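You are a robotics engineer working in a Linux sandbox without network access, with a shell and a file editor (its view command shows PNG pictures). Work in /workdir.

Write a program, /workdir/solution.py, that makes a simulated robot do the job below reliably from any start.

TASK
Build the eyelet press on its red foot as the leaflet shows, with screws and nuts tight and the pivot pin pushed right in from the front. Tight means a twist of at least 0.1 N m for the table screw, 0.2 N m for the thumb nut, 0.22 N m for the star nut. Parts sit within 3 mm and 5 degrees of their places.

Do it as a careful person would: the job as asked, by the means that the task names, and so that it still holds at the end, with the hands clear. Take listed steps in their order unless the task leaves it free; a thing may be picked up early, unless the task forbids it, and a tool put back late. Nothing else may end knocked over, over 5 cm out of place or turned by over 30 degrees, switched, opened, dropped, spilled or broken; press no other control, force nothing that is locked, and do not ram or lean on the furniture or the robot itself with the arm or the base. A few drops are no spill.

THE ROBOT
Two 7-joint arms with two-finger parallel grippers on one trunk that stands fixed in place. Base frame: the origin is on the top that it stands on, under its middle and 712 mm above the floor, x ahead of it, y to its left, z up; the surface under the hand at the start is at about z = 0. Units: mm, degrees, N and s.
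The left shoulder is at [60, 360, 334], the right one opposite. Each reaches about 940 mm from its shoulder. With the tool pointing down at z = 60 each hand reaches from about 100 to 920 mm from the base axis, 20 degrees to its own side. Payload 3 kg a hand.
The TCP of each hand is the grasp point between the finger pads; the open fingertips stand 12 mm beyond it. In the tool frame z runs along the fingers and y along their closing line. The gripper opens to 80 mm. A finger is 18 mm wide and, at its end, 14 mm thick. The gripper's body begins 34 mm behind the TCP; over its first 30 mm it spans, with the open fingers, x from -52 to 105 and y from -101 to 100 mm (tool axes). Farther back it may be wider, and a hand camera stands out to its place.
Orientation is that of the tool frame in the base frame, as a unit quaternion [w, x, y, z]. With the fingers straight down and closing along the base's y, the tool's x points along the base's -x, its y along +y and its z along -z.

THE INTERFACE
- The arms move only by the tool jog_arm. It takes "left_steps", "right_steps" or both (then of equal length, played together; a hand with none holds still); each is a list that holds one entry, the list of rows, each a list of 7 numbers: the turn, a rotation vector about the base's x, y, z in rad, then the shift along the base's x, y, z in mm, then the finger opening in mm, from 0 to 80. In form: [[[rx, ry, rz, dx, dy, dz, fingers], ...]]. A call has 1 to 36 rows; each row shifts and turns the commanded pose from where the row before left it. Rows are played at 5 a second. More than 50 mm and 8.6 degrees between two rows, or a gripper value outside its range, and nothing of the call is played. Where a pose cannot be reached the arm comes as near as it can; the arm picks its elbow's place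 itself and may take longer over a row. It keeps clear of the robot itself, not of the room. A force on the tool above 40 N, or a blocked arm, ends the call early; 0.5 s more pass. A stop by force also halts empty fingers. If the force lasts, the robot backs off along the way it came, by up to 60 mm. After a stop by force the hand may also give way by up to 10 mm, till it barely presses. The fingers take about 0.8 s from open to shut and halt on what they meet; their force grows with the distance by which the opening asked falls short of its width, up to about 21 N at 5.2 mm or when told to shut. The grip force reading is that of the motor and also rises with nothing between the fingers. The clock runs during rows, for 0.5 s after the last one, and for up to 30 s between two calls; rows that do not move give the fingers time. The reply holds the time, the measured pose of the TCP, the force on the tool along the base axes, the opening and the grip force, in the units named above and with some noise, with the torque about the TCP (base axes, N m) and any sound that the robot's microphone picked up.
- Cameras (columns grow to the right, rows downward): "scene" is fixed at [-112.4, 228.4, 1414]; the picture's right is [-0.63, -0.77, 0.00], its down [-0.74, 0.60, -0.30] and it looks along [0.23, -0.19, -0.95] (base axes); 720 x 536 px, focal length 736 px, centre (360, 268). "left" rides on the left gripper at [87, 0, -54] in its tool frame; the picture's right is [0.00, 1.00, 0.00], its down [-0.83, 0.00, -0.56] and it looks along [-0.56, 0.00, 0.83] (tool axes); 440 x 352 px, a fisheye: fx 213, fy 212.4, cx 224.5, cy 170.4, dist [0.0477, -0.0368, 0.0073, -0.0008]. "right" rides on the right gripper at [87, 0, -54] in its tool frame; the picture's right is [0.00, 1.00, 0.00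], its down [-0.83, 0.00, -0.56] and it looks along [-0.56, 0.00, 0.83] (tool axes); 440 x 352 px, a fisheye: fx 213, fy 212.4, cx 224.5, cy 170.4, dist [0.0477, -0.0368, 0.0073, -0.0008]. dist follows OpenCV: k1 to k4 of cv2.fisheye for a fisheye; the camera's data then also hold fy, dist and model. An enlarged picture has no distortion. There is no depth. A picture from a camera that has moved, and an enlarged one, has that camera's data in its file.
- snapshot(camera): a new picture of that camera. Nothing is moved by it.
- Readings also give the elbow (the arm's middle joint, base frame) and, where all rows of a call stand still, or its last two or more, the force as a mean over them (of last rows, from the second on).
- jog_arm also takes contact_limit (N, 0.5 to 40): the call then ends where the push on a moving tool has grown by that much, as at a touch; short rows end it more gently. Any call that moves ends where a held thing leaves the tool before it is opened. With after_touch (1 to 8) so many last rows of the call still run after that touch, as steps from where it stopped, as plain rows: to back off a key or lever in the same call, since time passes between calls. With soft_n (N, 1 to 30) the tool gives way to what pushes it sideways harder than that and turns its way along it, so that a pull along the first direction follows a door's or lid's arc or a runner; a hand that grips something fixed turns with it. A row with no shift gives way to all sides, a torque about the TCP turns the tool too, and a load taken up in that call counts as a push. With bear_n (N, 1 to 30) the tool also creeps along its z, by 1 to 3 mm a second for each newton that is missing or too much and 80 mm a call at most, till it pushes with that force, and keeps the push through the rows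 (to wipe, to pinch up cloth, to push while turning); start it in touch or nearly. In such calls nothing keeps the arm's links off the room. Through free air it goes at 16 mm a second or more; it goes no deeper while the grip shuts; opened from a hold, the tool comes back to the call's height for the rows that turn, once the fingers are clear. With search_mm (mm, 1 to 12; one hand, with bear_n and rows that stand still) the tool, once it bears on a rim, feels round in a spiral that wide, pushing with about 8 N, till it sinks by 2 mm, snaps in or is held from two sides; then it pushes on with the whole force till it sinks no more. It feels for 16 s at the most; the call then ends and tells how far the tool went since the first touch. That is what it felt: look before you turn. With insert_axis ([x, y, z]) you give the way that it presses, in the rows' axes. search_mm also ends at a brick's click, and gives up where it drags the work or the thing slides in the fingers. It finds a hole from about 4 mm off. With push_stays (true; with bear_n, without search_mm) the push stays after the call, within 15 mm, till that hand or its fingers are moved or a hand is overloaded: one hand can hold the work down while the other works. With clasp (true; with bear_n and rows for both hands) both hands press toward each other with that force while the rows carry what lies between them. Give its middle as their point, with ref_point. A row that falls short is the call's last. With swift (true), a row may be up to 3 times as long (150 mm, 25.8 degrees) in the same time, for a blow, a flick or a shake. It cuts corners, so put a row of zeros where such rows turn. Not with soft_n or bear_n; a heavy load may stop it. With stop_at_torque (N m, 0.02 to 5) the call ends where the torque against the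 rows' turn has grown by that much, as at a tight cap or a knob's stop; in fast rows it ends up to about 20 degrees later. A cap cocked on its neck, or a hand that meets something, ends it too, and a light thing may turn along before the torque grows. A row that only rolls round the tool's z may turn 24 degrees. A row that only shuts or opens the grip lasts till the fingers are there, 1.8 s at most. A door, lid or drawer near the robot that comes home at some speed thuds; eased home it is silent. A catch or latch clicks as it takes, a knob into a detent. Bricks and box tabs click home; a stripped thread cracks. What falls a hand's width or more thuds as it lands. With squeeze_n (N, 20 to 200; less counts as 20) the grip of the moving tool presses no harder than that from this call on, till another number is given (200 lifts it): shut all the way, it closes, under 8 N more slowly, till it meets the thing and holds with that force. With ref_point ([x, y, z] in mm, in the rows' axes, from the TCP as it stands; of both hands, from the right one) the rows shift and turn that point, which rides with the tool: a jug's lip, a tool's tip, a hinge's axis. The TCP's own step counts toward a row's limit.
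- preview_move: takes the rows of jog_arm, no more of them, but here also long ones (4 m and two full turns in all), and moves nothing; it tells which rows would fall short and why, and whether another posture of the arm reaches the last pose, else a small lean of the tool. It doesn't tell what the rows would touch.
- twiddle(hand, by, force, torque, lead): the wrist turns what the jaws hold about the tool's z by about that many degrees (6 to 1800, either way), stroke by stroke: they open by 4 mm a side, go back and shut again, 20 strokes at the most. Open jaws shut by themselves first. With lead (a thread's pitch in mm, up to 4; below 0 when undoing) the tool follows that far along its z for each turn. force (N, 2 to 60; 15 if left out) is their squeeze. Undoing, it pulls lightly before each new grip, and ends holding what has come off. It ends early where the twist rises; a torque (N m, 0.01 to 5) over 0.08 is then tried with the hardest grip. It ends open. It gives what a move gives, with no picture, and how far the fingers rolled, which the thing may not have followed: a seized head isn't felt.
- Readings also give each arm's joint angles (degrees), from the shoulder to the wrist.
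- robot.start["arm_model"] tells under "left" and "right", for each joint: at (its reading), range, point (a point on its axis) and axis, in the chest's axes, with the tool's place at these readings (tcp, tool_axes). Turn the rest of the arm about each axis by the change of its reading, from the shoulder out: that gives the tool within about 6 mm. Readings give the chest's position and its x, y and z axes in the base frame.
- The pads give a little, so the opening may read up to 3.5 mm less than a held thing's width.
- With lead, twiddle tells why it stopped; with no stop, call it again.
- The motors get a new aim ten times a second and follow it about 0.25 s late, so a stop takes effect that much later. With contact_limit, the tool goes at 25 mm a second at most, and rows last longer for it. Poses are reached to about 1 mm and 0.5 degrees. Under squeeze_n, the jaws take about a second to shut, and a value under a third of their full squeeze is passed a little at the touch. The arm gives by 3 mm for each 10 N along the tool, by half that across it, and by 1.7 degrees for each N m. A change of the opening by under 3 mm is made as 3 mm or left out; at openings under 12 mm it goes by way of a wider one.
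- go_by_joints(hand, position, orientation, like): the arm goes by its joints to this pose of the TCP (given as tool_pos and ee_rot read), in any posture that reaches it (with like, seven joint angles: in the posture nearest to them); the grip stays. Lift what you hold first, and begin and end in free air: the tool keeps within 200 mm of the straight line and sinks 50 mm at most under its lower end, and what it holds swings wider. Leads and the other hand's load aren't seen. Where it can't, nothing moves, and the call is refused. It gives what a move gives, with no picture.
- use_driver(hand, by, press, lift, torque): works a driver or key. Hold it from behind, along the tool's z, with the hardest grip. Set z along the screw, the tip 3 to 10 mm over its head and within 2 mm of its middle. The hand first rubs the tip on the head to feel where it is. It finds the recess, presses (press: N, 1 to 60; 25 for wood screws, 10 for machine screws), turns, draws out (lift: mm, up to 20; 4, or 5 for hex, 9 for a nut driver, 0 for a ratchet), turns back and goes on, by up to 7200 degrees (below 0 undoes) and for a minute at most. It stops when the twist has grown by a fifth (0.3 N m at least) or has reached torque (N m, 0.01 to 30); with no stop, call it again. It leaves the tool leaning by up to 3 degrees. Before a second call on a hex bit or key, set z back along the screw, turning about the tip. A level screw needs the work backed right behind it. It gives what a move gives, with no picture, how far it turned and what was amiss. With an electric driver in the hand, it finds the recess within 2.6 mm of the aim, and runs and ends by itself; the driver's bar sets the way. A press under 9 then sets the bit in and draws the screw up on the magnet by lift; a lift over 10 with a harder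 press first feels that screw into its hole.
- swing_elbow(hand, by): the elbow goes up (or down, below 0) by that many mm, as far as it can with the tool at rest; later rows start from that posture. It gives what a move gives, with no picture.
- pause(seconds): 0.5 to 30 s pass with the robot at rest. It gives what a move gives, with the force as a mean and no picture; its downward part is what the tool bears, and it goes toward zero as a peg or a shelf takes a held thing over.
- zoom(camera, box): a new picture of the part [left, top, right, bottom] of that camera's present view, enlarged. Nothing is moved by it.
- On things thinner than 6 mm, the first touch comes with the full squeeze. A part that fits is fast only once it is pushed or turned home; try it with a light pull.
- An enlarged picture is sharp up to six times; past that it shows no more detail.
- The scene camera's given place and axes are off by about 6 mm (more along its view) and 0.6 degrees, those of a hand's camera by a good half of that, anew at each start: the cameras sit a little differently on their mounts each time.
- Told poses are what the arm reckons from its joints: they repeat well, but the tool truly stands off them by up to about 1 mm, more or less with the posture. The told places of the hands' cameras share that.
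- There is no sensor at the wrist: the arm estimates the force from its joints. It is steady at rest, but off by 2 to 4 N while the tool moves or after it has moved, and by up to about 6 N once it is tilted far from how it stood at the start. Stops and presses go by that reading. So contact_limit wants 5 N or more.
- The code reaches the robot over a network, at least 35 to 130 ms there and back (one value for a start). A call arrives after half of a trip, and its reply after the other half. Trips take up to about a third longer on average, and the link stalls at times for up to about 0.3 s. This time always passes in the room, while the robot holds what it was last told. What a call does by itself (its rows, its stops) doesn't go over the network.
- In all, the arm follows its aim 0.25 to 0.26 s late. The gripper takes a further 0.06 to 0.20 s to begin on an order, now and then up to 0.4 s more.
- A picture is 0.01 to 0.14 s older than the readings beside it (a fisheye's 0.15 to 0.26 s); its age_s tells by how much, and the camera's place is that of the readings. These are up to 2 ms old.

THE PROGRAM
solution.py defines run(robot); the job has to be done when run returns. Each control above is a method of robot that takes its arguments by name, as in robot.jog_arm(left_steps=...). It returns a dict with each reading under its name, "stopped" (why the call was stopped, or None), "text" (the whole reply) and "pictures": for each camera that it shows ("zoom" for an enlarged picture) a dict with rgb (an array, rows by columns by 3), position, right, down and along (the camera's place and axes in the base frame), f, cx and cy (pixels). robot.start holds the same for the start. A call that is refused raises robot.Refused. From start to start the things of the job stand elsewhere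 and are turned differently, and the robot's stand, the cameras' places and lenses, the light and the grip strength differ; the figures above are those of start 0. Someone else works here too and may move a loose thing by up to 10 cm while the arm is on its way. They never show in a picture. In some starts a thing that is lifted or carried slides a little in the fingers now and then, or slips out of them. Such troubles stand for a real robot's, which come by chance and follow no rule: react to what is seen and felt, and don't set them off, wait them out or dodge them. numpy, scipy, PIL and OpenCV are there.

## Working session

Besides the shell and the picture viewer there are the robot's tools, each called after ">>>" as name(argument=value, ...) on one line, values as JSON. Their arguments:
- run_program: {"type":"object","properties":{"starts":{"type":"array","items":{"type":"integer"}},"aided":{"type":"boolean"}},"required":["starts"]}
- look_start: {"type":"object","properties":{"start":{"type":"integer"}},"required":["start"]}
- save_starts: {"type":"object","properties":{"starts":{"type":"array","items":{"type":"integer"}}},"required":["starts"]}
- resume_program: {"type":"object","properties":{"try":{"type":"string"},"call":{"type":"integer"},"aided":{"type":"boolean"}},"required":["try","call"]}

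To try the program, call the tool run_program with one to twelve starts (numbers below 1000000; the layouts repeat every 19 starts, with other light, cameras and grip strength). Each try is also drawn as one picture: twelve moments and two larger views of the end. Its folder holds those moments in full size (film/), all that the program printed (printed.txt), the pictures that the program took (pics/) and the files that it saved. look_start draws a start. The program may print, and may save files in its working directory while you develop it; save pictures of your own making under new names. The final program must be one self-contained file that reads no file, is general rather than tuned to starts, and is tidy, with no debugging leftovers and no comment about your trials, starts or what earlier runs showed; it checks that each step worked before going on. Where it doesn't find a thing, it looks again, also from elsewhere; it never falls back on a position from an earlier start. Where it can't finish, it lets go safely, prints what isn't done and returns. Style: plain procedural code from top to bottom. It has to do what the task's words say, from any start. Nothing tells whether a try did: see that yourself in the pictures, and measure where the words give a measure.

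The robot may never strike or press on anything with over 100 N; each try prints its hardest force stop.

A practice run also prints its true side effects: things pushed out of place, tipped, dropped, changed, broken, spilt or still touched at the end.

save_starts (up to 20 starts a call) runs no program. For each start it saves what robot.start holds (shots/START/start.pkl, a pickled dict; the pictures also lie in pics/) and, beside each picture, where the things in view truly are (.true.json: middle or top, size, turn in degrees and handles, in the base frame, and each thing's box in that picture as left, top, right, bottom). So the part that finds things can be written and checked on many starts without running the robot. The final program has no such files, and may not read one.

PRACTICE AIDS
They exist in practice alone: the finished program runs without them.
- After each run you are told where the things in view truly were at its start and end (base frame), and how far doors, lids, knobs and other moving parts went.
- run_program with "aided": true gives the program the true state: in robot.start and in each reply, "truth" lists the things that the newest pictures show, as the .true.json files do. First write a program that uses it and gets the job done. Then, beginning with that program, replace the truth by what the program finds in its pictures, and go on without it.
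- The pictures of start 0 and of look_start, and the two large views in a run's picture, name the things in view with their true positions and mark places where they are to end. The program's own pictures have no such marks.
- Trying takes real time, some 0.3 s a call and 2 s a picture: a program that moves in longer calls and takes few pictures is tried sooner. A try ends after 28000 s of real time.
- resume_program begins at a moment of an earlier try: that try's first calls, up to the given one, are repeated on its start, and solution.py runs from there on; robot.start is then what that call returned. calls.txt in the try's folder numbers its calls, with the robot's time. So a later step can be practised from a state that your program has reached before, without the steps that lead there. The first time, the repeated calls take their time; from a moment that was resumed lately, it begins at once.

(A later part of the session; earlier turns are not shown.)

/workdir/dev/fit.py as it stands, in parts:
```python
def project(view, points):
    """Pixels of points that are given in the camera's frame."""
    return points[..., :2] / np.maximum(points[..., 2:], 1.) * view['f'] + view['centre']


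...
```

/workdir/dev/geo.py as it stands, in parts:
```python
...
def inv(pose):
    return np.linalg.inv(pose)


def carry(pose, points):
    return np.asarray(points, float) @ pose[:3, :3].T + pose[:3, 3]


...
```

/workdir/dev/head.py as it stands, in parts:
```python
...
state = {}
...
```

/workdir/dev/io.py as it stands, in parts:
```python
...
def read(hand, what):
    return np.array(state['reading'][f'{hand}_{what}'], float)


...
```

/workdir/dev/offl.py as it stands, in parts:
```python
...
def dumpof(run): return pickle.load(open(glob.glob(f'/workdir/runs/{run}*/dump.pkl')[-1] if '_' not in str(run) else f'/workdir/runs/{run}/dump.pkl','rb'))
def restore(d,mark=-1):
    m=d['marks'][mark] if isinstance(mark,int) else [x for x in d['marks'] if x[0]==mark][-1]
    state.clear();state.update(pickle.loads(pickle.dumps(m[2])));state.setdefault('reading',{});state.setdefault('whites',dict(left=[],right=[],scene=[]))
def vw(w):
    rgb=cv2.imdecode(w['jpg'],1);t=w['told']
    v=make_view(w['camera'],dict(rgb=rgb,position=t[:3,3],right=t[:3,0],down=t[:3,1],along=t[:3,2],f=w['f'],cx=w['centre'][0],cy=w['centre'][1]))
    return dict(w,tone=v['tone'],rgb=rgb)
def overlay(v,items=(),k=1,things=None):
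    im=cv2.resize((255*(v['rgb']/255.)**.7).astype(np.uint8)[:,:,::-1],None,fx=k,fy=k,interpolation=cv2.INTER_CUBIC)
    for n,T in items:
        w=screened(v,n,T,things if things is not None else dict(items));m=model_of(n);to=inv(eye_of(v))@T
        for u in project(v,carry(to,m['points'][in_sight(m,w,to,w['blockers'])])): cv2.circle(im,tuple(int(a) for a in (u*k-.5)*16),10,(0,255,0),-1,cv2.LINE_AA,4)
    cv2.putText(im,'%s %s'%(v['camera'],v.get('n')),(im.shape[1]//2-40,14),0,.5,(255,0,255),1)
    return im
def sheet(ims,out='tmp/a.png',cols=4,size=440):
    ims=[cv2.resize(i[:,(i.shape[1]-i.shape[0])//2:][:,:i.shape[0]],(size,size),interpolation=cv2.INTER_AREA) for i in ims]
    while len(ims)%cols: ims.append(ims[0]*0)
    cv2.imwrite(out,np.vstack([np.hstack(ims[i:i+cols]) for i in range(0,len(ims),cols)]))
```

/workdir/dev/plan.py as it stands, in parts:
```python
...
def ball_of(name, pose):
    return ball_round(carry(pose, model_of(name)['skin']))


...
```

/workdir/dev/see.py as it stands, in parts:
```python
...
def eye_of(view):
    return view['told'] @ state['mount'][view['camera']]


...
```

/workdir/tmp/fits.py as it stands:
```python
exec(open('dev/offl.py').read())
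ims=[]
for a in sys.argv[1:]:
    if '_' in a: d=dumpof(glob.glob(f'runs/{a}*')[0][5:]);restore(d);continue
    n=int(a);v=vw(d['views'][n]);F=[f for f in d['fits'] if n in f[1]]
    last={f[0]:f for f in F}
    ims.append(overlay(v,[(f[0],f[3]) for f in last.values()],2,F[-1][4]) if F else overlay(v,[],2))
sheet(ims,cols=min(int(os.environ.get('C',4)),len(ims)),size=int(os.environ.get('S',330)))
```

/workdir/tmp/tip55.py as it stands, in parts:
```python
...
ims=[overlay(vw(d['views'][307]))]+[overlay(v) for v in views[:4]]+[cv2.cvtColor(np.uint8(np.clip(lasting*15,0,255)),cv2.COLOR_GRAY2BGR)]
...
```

View /workdir/tmp/a.png

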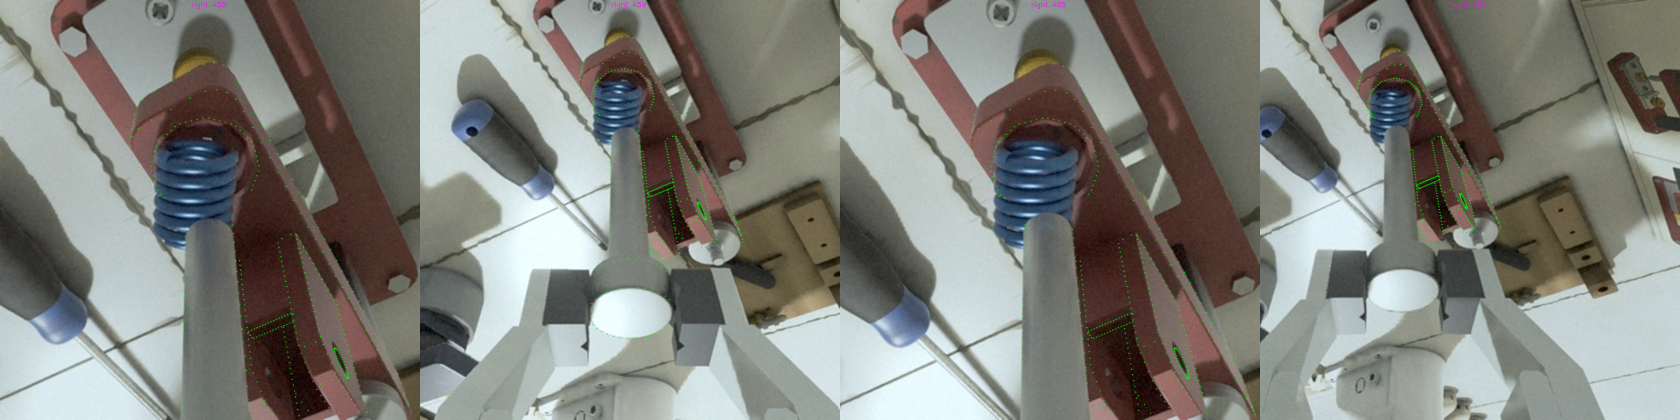

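```bash
cd /workdir && grep -n "spring" runs/041_start73/log.txt | grep -v plan_move | head -24 | sed -E 's/ +/ /g' | cut -c1-170; echo; grep -n "spring" runs/041_start66/log.txt | grep -v "plan_move\|MARK" | head -26 | sed -E 's/ +/ /g' | cut -c1-170
```

```text
37:[135 95s] found spring (211.7 326.7 -0.5 | -0.0 -0.0 0.0) 0.48 0.42 0.14 0.01
264:[878 1273s] fit spring [254, 197, 241, 228, 215] d [-0.25 -0.03 0. ] [-0. 0. -0.] score 0.35 sight 3.88
290:[886 1316s] fit spring [263] d [-0.77 -3.5 -0.01] [ 0. 0. -0.01] score 0.28 sight 1.00
291:[888 1322s] fit spring [264] d [ 0.67 -0.01 -0.01] [ 0. -0. 0.] score 0.25 sight 1.00
292:[888 1322s] take spring <right tilt -15 cost 17 26 wait 30 at (211.7 326.7 24.2 | 135.0 -15.0 -0.0) top [267. 272. 166.]> RAISED Trouble('the spring is not where it w
293:[888 1322s] make_room guide [[0 (332.8 105.7 20.0 | -90.0 -0.0 -0.0)]] 55 <function fetch.<locals>.any_plan_for at 0x7f374e125760> RAISED Trouble('the spring is not w
294:[888 1322s] TROUBLE mount guide the spring is not where it was
305:[979 1361s] MARK search spring
306:[979 1361s] found spring (211.6 324.4 -1.8 | -0.0 0.0 0.0) 0.46 0.36 0.35 0.24 0.04 0.03 0.01 0.01 0.00 0.00
307:[992 1385s] found spring (209.6 323.6 -1.7 | 0.1 0.0 -0.0) 0.58 0.19 0.16 0.09
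308:[992 1385s] EXAMINE spring [211.65 324.37 11.15] views 340 342 0.53 (209.8 323.6 0.0 | 0.1 0.0 0.0) 0.39 (209.9 323.5 0.0 | 0.0 0.0 0.0)
309:[992 1385s] RESULT spring ('(209.8 323.6 0.0 | 122.1 -0.0 -0.0)', array([209.77, 323.61, 13. ]))
332:[998 1425s] fit spring [343] d [ 1.04 -1.5 -0.01] [ 0. 0. -0.] score 0.39 sight 0.64
333:[1000 1431s] fit spring [344] d [ 0.74 1.3 -0. ] [-0. 0. -0.] score 0.31 sight 1.00
334:[1009 1443s] fit spring [345] hold d [-0.14 -0.01 -0. ] [ 0. 0.03 -0. ] score 0.27 sight 0.41
335:[1011 1452s] take spring <right tilt -15 cost 16 25 wait 30 at (209.8 323.6 24.2 | 137.1 -15.0 -0.0) top [210. 246. 166.]> -> None cpu 0.3
336:[1015 1459s] fit spring [346] hold d [ 0.11 -0.01 -2.05] [0.01 0.26 0. ] score 0.23 sight 0.38
337:[1015 1459s] fit spring [346] hold d [ 0.04 -0. 0.01] [0. 0.01 0. ] score 0.19 sight 0.41
340:[1022 1478s] fit spring [347, 348] d [ 0. 0.36 -0.01] [-0. -0. 0.01] score 0.30 sight 2.00
599:[1684 2535s] fit spring [430] d [-0.56 0.72 -0. ] [ 0. -0. 0.04] score 0.38 sight 1.00
600:[1686 2541s] fit spring [431] d [ 0.93 0.23 -0. ] [0. 0. 0.04] score 0.33 sight 1.00
601:[1689 2546s] fit spring [432] hold d [-0.27 -0.02 -0. ] [-0. 0.01 0. ] score 0.17 sight 0.32
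602:[1691 2554s] take spring <right tilt 0 cost 2 3 wait 30 at (459.0 -340.5 22.0 | 30.0 -0.3 -0.1) top [ 459. -341. 167.]> -> None cpu 0.2
603:[1691 2554s] MARK held spring

38:[131 93s] found spring (116.0 155.7 -1.1 | 0.1 0.0 0.0) 0.47 0.42 0.09 0.00
241:[839 1180s] fit spring [211, 224, 183, 197] d [-0.46 -0.03 0. ] [ 0. -0. 0.01] score 0.38 sight 3.00
457:[1534 2234s] fit spring [331, 347, 363, 319, 306] d [-0.11 -0.05 -0. ] [ 0. -0. 0.01] score 0.42 sight 5.00
480:[1574 2335s] fit spring [383] d [ 0.08 0.79 -0. ] [-0. 0. -0.02] score 0.37 sight 1.00
481:[1576 2340s] fit spring [384] d [0.02 1.43 0. ] [-0. 0. -0.01] score 0.23 sight 1.00
482:[1576 2340s] take spring <right tilt -15 cost 2 8 wait -45 at (116.0 155.7 24.2 | 75.1 -15.0 0.0) top [116. 156. 149.]> RAISED Trouble('the spring is not where it was
483:[1576 2340s] TROUBLE mount spring the spring is not where it was
491:[1664 2382s] found spring (117.0 156.9 -1.8 | -0.0 -0.0 -0.0) 0.48 0.39 0.35 0.34 0.08 0.03 0.01 0.00 0.00 0.00
492:[1677 2404s] found spring (115.7 155.2 -1.1 | 0.4 -0.0 0.0) 0.44 0.26 0.24 0.24 0.18
493:[1677 2404s] EXAMINE spring [117. 156.92 11.18] views 456 458 0.44 (115.8 155.2 0.0 | 0.5 -0.0 0.0) 0.43 (115.8 155.3 0.0 | 0.3 0.0 0.0)
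494:[1689 2425s] EXAMINE spring [333.65 15.71 115. ] views 459 461 0.00 (333.4 15.7 102.0 | -89.8 0.0 -0.0) 0.00 (333.6 15.6 102.0 | -89.8 0.0 -0.0)
495:[1689 2425s] RESULT spring ('(115.8 155.2 0.0 | 15.5 -0.0 0.0)', array([115.81, 155.23, 13.01]))
498:[1695 2466s] fit spring [462] d [0.44 1.42 0. ] [-0. 0. -0.] score 0.37 sight 1.00
499:[1697 2472s] fit spring [463] d [-0.71 -0.44 -0.01] [ 0. -0. 0.01] score 0.24 sight 1.00
500:[1697 2472s] take spring <right tilt -15 cost 2 8 wait -45 at (115.8 155.2 24.2 | 60.5 -15.0 -0.0) top [116. 155. 149.]> RAISED Trouble('the spring is not where it wa
501:[1697 2472s] TROUBLE mount spring the spring is not where it was
509:[1781 2514s] found spring (115.6 155.8 -0.8 | 0.1 -0.0 0.0) 0.44 0.35 0.31 0.09 0.08 0.06 0.05 0.00
510:[1794 2536s] found spring (115.6 155.3 -1.1 | 0.3 -0.0 0.0) 0.46 0.28 0.23 0.23 0.19
511:[1794 2536s] EXAMINE spring [115.6 155.82 12.23] views 530 532 0.43 (115.8 155.3 0.0 | 0.4 -0.0 0.0) 0.41 (115.8 155.4 0.0 | 0.2 0.0 0.0)
512:[1806 2558s] EXAMINE spring [333.65 15.71 115. ] views 533 535 0.00 (334.9 16.0 102.0 | -89.8 0.0 -0.0) 0.00 (334.9 16.0 102.0 | -89.8 0.0 -0.0)
513:[1806 2558s] RESULT spring ('(115.8 155.3 0.0 | 57.4 -0.0 -0.0)', array([115.75, 155.31, 13. ]))
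516:[1812 2599s] fit spring [536] d [0.35 1.4 0. ] [-0. 0. -0.01] score 0.39 sight 1.00
517:[1814 2604s] fit spring [537] d [0.04 1.33 0. ] [0. 0. 0.] score 0.22 sight 1.00
518:[1814 2604s] take spring <right tilt -15 cost 2 8 wait -45 at (115.8 155.3 24.2 | 72.4 -15.0 -0.0) top [116. 155. 149.]> RAISED Trouble('the spring is not where it wa
519:[1814 2604s] TROUBLE mount spring the spring is not where it was
527:[1900 2643s] found spring (117.6 157.5 0.5 | -0.1 0.0 -0.0) 0.50 0.44 0.41 0.35 0.30 0.09 0.06 0.00
```

```bash
cd /workdir && C=5 S=330 python tmp/fits.py 041_start73 264 345 348 430 431 432 437 440 441 041_start66 384; sed -n 1,125p dev/see.py | grep -A48 "^def evidence"; cat dev/mod.py
```

```text
def evidence(name, pose, view, colour_share):
    """How well a picture bears out the thing at this pose, from 0 to 1, and the share of it that is in sight."""
    model, to_camera = model_of(name), inv(eye_of(view)) @ pose
    index = in_sight(model, view, to_camera, view['blockers'])
    patch = carry(to_camera, model['patch'])
    pixels = project(view, patch[~hidden(patch, np.zeros(3), view['blockers'])]).astype(int)
    pixels = pixels[(pixels >= 0).all(1) & (pixels < view['size']).all(1)]
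    if len(index) < 12 or len(pixels) < 12:
        return 0., 0.
    weight = model['weight'][index]
    _, normal, strength = edge_profiles(model, view, to_camera, index, 8)
    peaks = np.where(strength > .8 * cv2.dilate(strength, np.ones((1, 5))), strength ** 2 / (strength ** 2 + 30), 0)
    hits = cv2.dilate(peaks, np.ones((1, 3)))
    support = hits[:, 9] - .5 * hits[:, [1, 3, 15, 17]].mean(1)
    overall = weight @ support / weight.sum()
    facing = weight * (disc(2, sides=8)[:4] @ normal.T) ** 8 / weight.sum()
    weakest = ((facing @ support + .02 * overall) / (facing.sum(1) + .02)).min()
    colour = np.median(colours_of(view, pixels), axis=0)
    share = weight.sum() / model['weight'][in_sight(model, unbounded(view), to_camera)].sum()
    return max(0., overall + weakest) / 2 * (1 - colour_share * (1 - colour_match(name, colour)) if colour_share else 1), share
def disc(width, x=0., y=0., sides=36):
    a = np.arange(sides) * 2 * np.pi / sides
    return np.c_[x + width / 2 * np.cos(a), y + width / 2 * np.sin(a)]


def oblong(length, width, x=0., y=0., corner=0., steps=5):
    outline = []
    for k, (sx, sy) in enumerate([(1, 1), (-1, 1), (-1, -1), (1, -1)]):
        for a in (k + np.linspace(0, 1, steps if corner else 1)) * np.pi / 2:
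            outline.append([x + sx * (length / 2 - corner) + corner * np.cos(a),
                            y + sy * (width / 2 - corner) + corner * np.sin(a)])
    return np.array(outline)


def prism(outline, low, high, use='tbs', at=np.eye(4), weight=1., taper=1.):
    """A piece of a model. Its edges in use: t(op), b(ottom), s(ides); h marks a hole's rim or a line."""
    ring = np.asarray(outline, float)
    return dict(lower=np.c_[ring, np.full(len(ring), low)], upper=np.c_[ring * taper, np.full(len(ring), high)],
                use=use, at=at, weight=weight)


def hole(outline, height, at=np.eye(4), weight=2.):
    return prism(outline, height, height, 'th', at, weight)


def lathed(at, *steps):
    """The pieces of a round thing, from its (place along the axis, width, edges in use up to there)."""
    return [prism(disc(a[1]), a[0], b[0], b[2], at, taper=b[1] / a[1]) for a, b in zip(steps, steps[1:])]


def between(a, b, gap):
    """Points from a to b, ends included, no farther apart than the gap."""
    return np.linspace(a, b, 1 + int(np.ceil(np.linalg.norm(b - a, axis=-1).max() / gap)))


def edges_of(piece):
    """Rows of point, direction, the two faces' normals, whether only an outline shows, and length."""
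    lower, upper, use = piece['lower'], piece['upper'], piece['use']
    side = np.roll(lower, -1, 0) - lower
    up = np.array([0, 0, 1.])
    out = unit(np.cross(side, upper - lower))
    gap = np.clip(np.linalg.norm(side, axis=1).sum() / 70, .8, 6)
    rows = []
    for i in range(len(lower)):
        following = (i + 1) % len(lower)
        for mark, a, b, one, two in (('t', upper[i], upper[following], up, up if 'h' in use else out[i]),
                                     ('b', lower[i], lower[following], -up, out[i]),
                                     ('s', lower[i], upper[i], out[i - 1], out[i])):
            length = np.linalg.norm(b - a)
            count = int(np.clip(length / gap, 1, 20 if mark == 's' else 60))
            for s in (np.arange(count) + .5) / count if mark in use else ():
                rows.append([*(a + s * (b - a)), *unit(b - a), *one, *two, mark == 's' and one @ two > .8, length / count])
    return np.array(rows).reshape(-1, 14)


def skin_of(piece, gap):
    """Points all over a piece's surface."""
    lower, upper = piece['lower'], piece['upper']
    both = np.stack([lower, upper], 1)
    rims = np.concatenate([between(a, b, gap)[:-1] for a, b in zip(both, np.roll(both, -1, 0))])
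    stations = [lower.mean(0), rims[:, 0], rims[:, 1], upper.mean(0)]
    points = np.concatenate([between(a, b, gap).reshape(-1, 3) for a, b in zip(stations, stations[1:])])
    points = np.r_[rims[:, 1], rims[:, 0], points]
    return carry(piece['at'], points[np.unique(np.round(points / (.7 * gap)), axis=0, return_index=True)[1]])


def ball_round(points):
    middle = (points.min(0) + points.max(0)) / 2
    return np.r_[middle, np.linalg.norm(points - middle, axis=1).max()]


def build(*pieces, gap=3.):
    """A model: its edges, the planes that bound each solid piece, and its skin. The first piece gives its colour."""
    rows, planes, skin = [], [], []
    for piece in pieces:
        edges, at = edges_of(piece), piece['at']
        rows.append(np.c_[carry(at, edges[:, :3]), (edges[:, 3:12].reshape(-1, 3) @ at[:3, :3].T).reshape(-1, 9),
                          edges[:, 12], edges[:, 13] * piece['weight']])
        if 'h' not in piece['use']:
            normals = np.r_[disc(2, sides=16) @ np.eye(2, 3), [[0, 0, 1], [0, 0, -1]]]
            low, high = ((piece[end] @ normals.T).max(0) for end in ('lower', 'upper'))
            reach = np.r_[np.minimum(low, high)[:16] - .3, high[16] - .2, low[17] - .2]
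            reach[:16] -= .007 * (reach[0] + reach[8]) * (len(piece['lower']) > 30)
            planes.append(np.c_[normals, -reach] @ inv(at))
            skin.append(skin_of(piece, gap))
    rows = np.concatenate(rows)
    return dict(points=rows[:, :3], along=rows[:, 3:6], face1=rows[:, 6:9], face2=rows[:, 9:12], smooth=rows[:, 12] > 0,
                weight=rows[:, 13], planes=np.array(planes), skin=np.concatenate(skin),
                patch=skin[0][::1 + len(skin[0]) // 150], balls=np.array([ball_round(part) for part in skin]))
```

View /workdir/tmp/a.png

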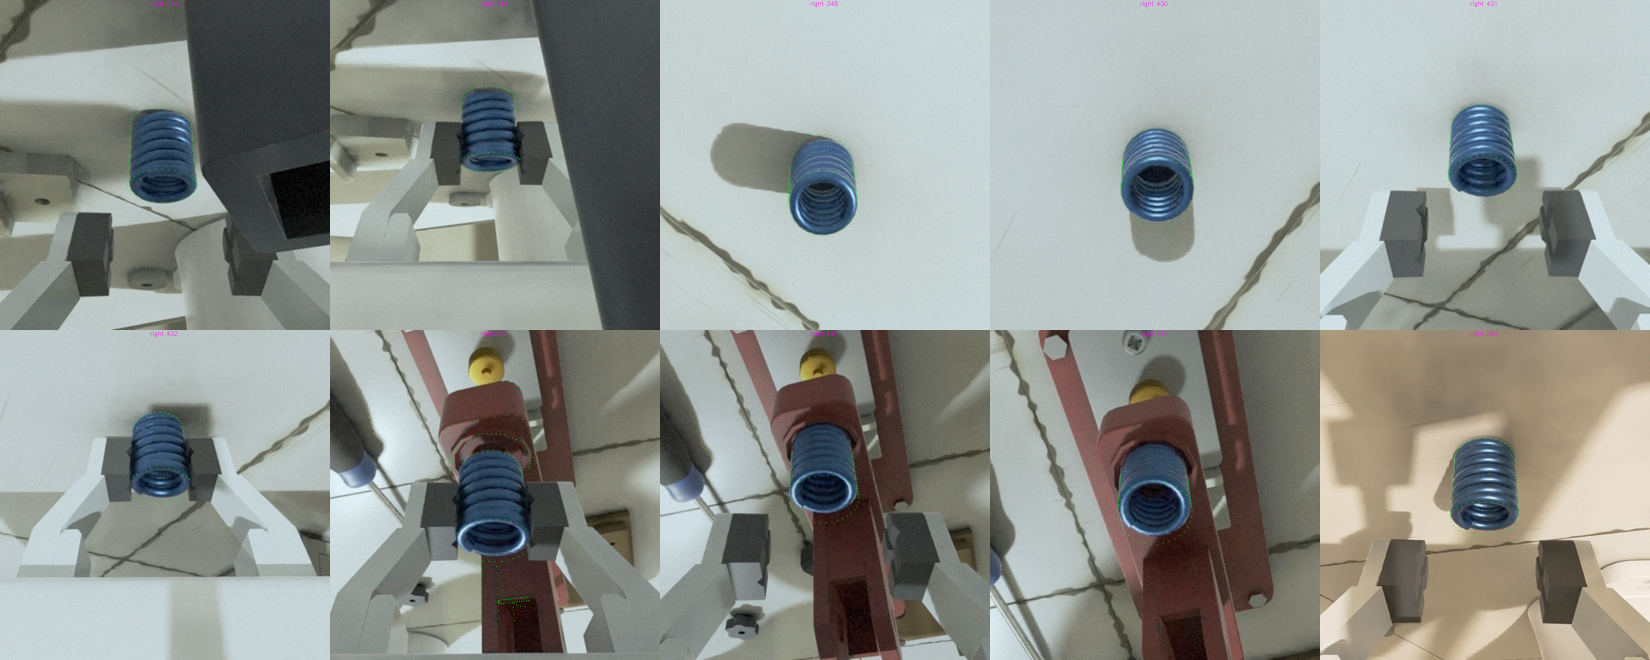

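```bash
cd /workdir && sed -n 617,660p runs/041_start73/log.txt | grep -v "plan_move" | sed -E 's/ +/ /g; s/\[ /[/g' | cut -c1-180; cat tmp/sh.py; python tmp/sh.py 041_start73 448-455
```

```text
[1721 2589s] MARK mount spring
[1721 2589s] make_room collar <24> 55 <function fetch.<locals>.any_plan_for at 0x7f374e489620> -> False cpu 2.0
[1730 2625s] fit collar [442] d [-0.36 0.45 -0. ] [0. 0. 0.] score 0.61 sight 1.00
[1734 2637s] fit collar [443] d [-0.53 0.47 0.01] [-0. -0. -0.] score 0.61 sight 1.00
[1743 2649s] fit collar [444] hold d [2.03 0.07 -0.01] [-0.01 0.09 0.01] score 0.28 sight 0.68
[1744 2653s] > jog_arm left hand out of reach, approached as far as the arm can: row 3 (row 3: the arm would meet the robot's body; short by 4.0 mm and 0.0 degrees)
[1745 2654s] > jog_arm left hand out of reach, approached as far as the arm can: row 1 (row 1: the arm would meet the robot's body; short by 4.0 mm and 0.0 degrees)
[1745 2654s] take collar <left tilt 50 cost 56 84 wait -45 at (85.4 472.4 16.6 | 75.0 50.0 -0.0) top [121. 508. 222.]> RAISED Blocked('the left hand fell short')
[1745 2654s] TROUBLE mount collar the left hand fell short
[1745 2654s] MARK trouble
[1746 2654s] > jog_arm left hand out of reach, approached as far as the arm can: row 1 (row 1: the arm would meet the robot's body; short by 3.0 mm and 0.0 degrees)
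[1749 2666s] MARK held collar
[1756 2677s] fit collar [445] hold d [0.14 -0.03 0.17] [0.01 0.22 -0. ] score 0.55 sight 0.68
[1757 2680s] bring left <24> [(0.0 0.0 0.0 | 0.0 0.0 0.0)] 25.50 -> <left tilt 50 cost 0 0 wait -45 at (341.0 45.5 119.4 | -15.0 50.0 -0.0) top [341. 45. 185.]> cpu 0.5
[1760 2681s] fit collar [447] hold d [0.57 -0.09 -0.58] [0.02 0.81 -0.01] score 0.68 sight 0.68
[1760 2681s] fit collar [446, 447] hold d [0.43 -0.08 -0. ] [0.01 0.02 -0.01] score 0.73 sight 1.35
[1761 2681s] fit foot [446, 447, 448] d [1.61 -0.33 -0.01] [-0. -0. -0.2] score 0.65 sight 0.50
[1767 2688s] aim left collar (0.0 -0.0 0.0 | 75.0 0.0 0.0) [-0. -0. -1.] -> (342.6 45.1 119.4 | 164.8 -50.0 180.0) cpu 0.3
[1768 2692s] > jog_arm stopped in row 14 (left hand): the force on the tool changed by as much as was asked; the commanded pose now lies on the row's line, as far along as the tool
[1768 2692s] push_home left collar (342.6 45.1 119.4 | 164.8 -50.0 180.0) [-0. -0. -1.] -> True cpu 0.0
[1768 2692s] left 1.314542988553896
[1773 2698s] fit collar [449, 450] d [0.9 -0.89 0.97] [0.07 -0.06 -0. ] score 0.83 sight 1.62
[1773 2698s] MARK mount collar
[1780 2710s] fit ram [451] d [0.65 1.07 0. ] [-0. 0. -0.03] score 0.61 sight 0.57
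[1782 2715s] fit ram [452] d [-0.17 -0.25 -0. ] [-0. 0. -0.01] score 0.68 sight 0.61
[1791 2729s] fit ram [453] hold d [-0.26 0.23 -0. ] [-0.05 -0. -0. ] score 0.52 sight 0.39
[1793 2736s] take ram <right tilt 0 cost 3 6 wait -45 at (410.8 -221.1 100.0 | -11.7 -0.0 0.0) top [411. -221. 240.]> -> None cpu 0.2
[1793 2736s] MARK held ram
[1797 2744s] fit ram [454] hold d [0.03 0.22 -0.41] [-0.08 0. -0. ] score 0.39 sight 0.70
[1798 2747s] bring right <24> [(0.0 0.0 0.0 | 0.0 0.0 0.0)] 85.50 -> <right tilt 0 cost 0 0 wait -45 at (333.0 165.5 140.4 | -120.0 0.2 -0.0) top [333. 166. 266.]> cpu 0.3
[1801 2748s] fit ram [456] hold d [1.96 0.26 -0.69] [-0.11 1.2 0. ] score 0.52 sight 0.70
[1801 2748s] fit ram [456] hold d [0.02 0.24 -0.01] [-0.1 0.01 -0. ] score 0.45 sight 0.70
[1801 2748s] SLID ram (0.0 0.1 -0.7 | -0.0 1.2 -0.1)
[1801 2748s] fit ram [455, 456] hold d [0.08 0.14 -0. ] [-0.08 0.02 0. ] score 0.53 sight 0.70
exec(open('dev/offl.py').read())
r=glob.glob(f'runs/{sys.argv[1]}*')[0][5:];d=dumpof(r);restore(d)
ns=[n for a in sys.argv[2:] for n in (range(int(a.split('-')[0]),int(a.split('-')[1])+1) if '-' in a else [int(a)])]
sheet([overlay(vw(d['views'][n]),[],1) for n in ns],cols=int(os.environ.get('C',6)),size=int(os.environ.get('S',280)))
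```

View /workdir/tmp/a.png

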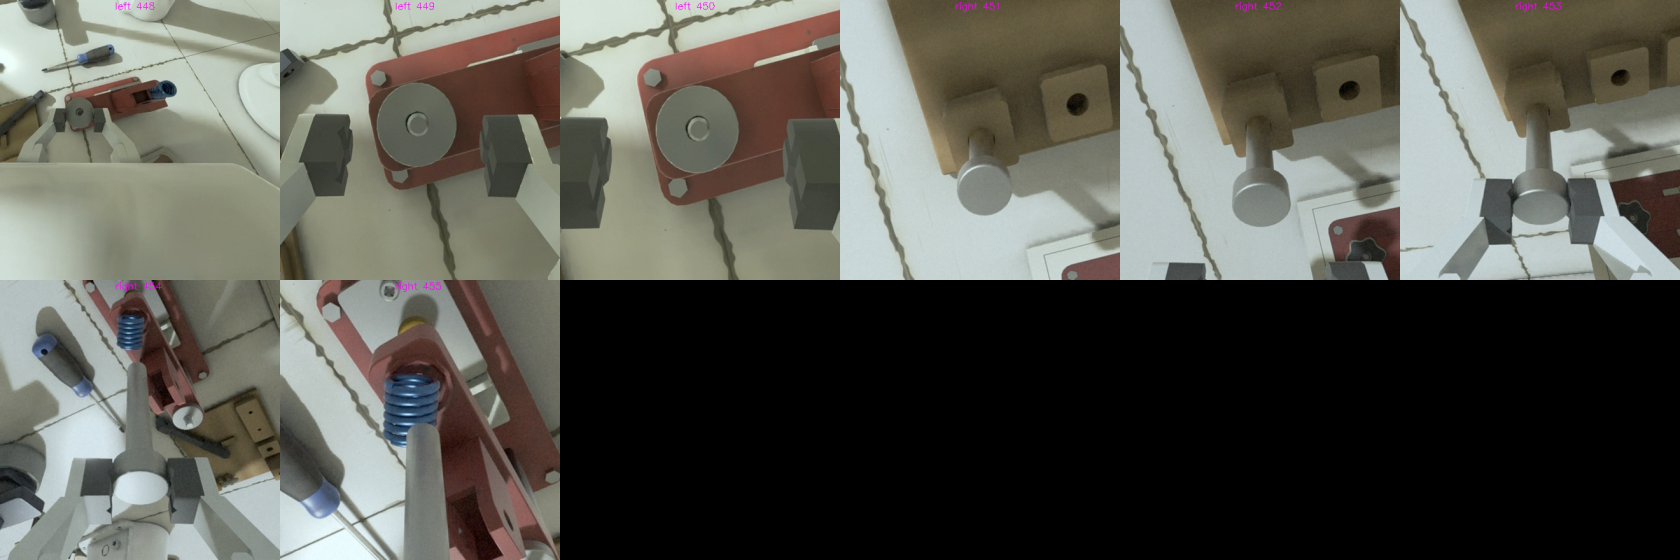

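```bash
cd /workdir && cat > tmp/q.py <<'P'
exec(open('dev/offl.py').read())
d=dumpof('041_start73');restore(d,'mount collar');ims=[]
for n in (441,445,448,454,455):
    v=vw(d['views'][n]);T=state['things']['spring'];u=project(v,carry(inv(eye_of(v)),ball_of('spring',T)[:3]));r=int(v['f']*45/carry(inv(eye_of(v)),T[:3,3])[2])
    im=overlay(v,[('spring',T)],3);im=cv2.copyMakeBorder(im,3000,3000,3000,3000,0);x,y=(u*3+3000).astype(int);print(n,u,r,eye_of(v)[:3,3]);ims.append(im[y-3*r:y+3*r,x-3*r:x+3*r])
sheet(ims,cols=5,size=330)
P
python tmp/q.py; sed -n 1768,1800p runs/041_start73/calls.txt | tr '\n' ';'
```

```text
441 [218.49 224.68] 175 [351.37 250.37 262.68]
445 [463.8  98.2] 91 [326.32  49.92 284.34]
448 [253.51 139.24] 46 [325.44  50.02 243.04]
454 [210.52  78.94] 80 [372.18 243.02 320.27]
455 [218.45 200.08] 165 [373.11 242.35 279.67]
1768 2691.7 s jog_arm;1769 2693.2 s jog_arm;1770 2695.2 s jog_arm;1771 2695.2 s zoom;1772 2697.8 s jog_arm;1773 2697.9 s zoom;1774 2700.9 s jog_arm;1775 2703.6 s go_by_joints;1776 2705.5 s go_by_joints;1777 2707.3 s go_by_joints;1778 2708.9 s go_by_joints;1779 2710.1 s jog_arm;1780 2710.1 s zoom;1781 2715.3 s jog_arm;1782 2715.4 s zoom;1783 2716.6 s jog_arm;1784 2717.8 s jog_arm;1785 2718.9 s jog_arm;1786 2720.1 s jog_arm;1787 2721.3 s jog_arm;1788 2722.4 s jog_arm;1789 2727.4 s jog_arm;1790 2728.9 s jog_arm;1791 2729.0 s zoom;1792 2731.4 s jog_arm;1793 2736.4 s jog_arm;1794 2739.8 s go_by_joints;1795 2743.0 s go_by_joints;1796 2744.2 s jog_arm;1797 2744.2 s zoom;1798 2746.8 s jog_arm;1799 2748.0 s jog_arm;1800 2748.1 s zoom;
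```

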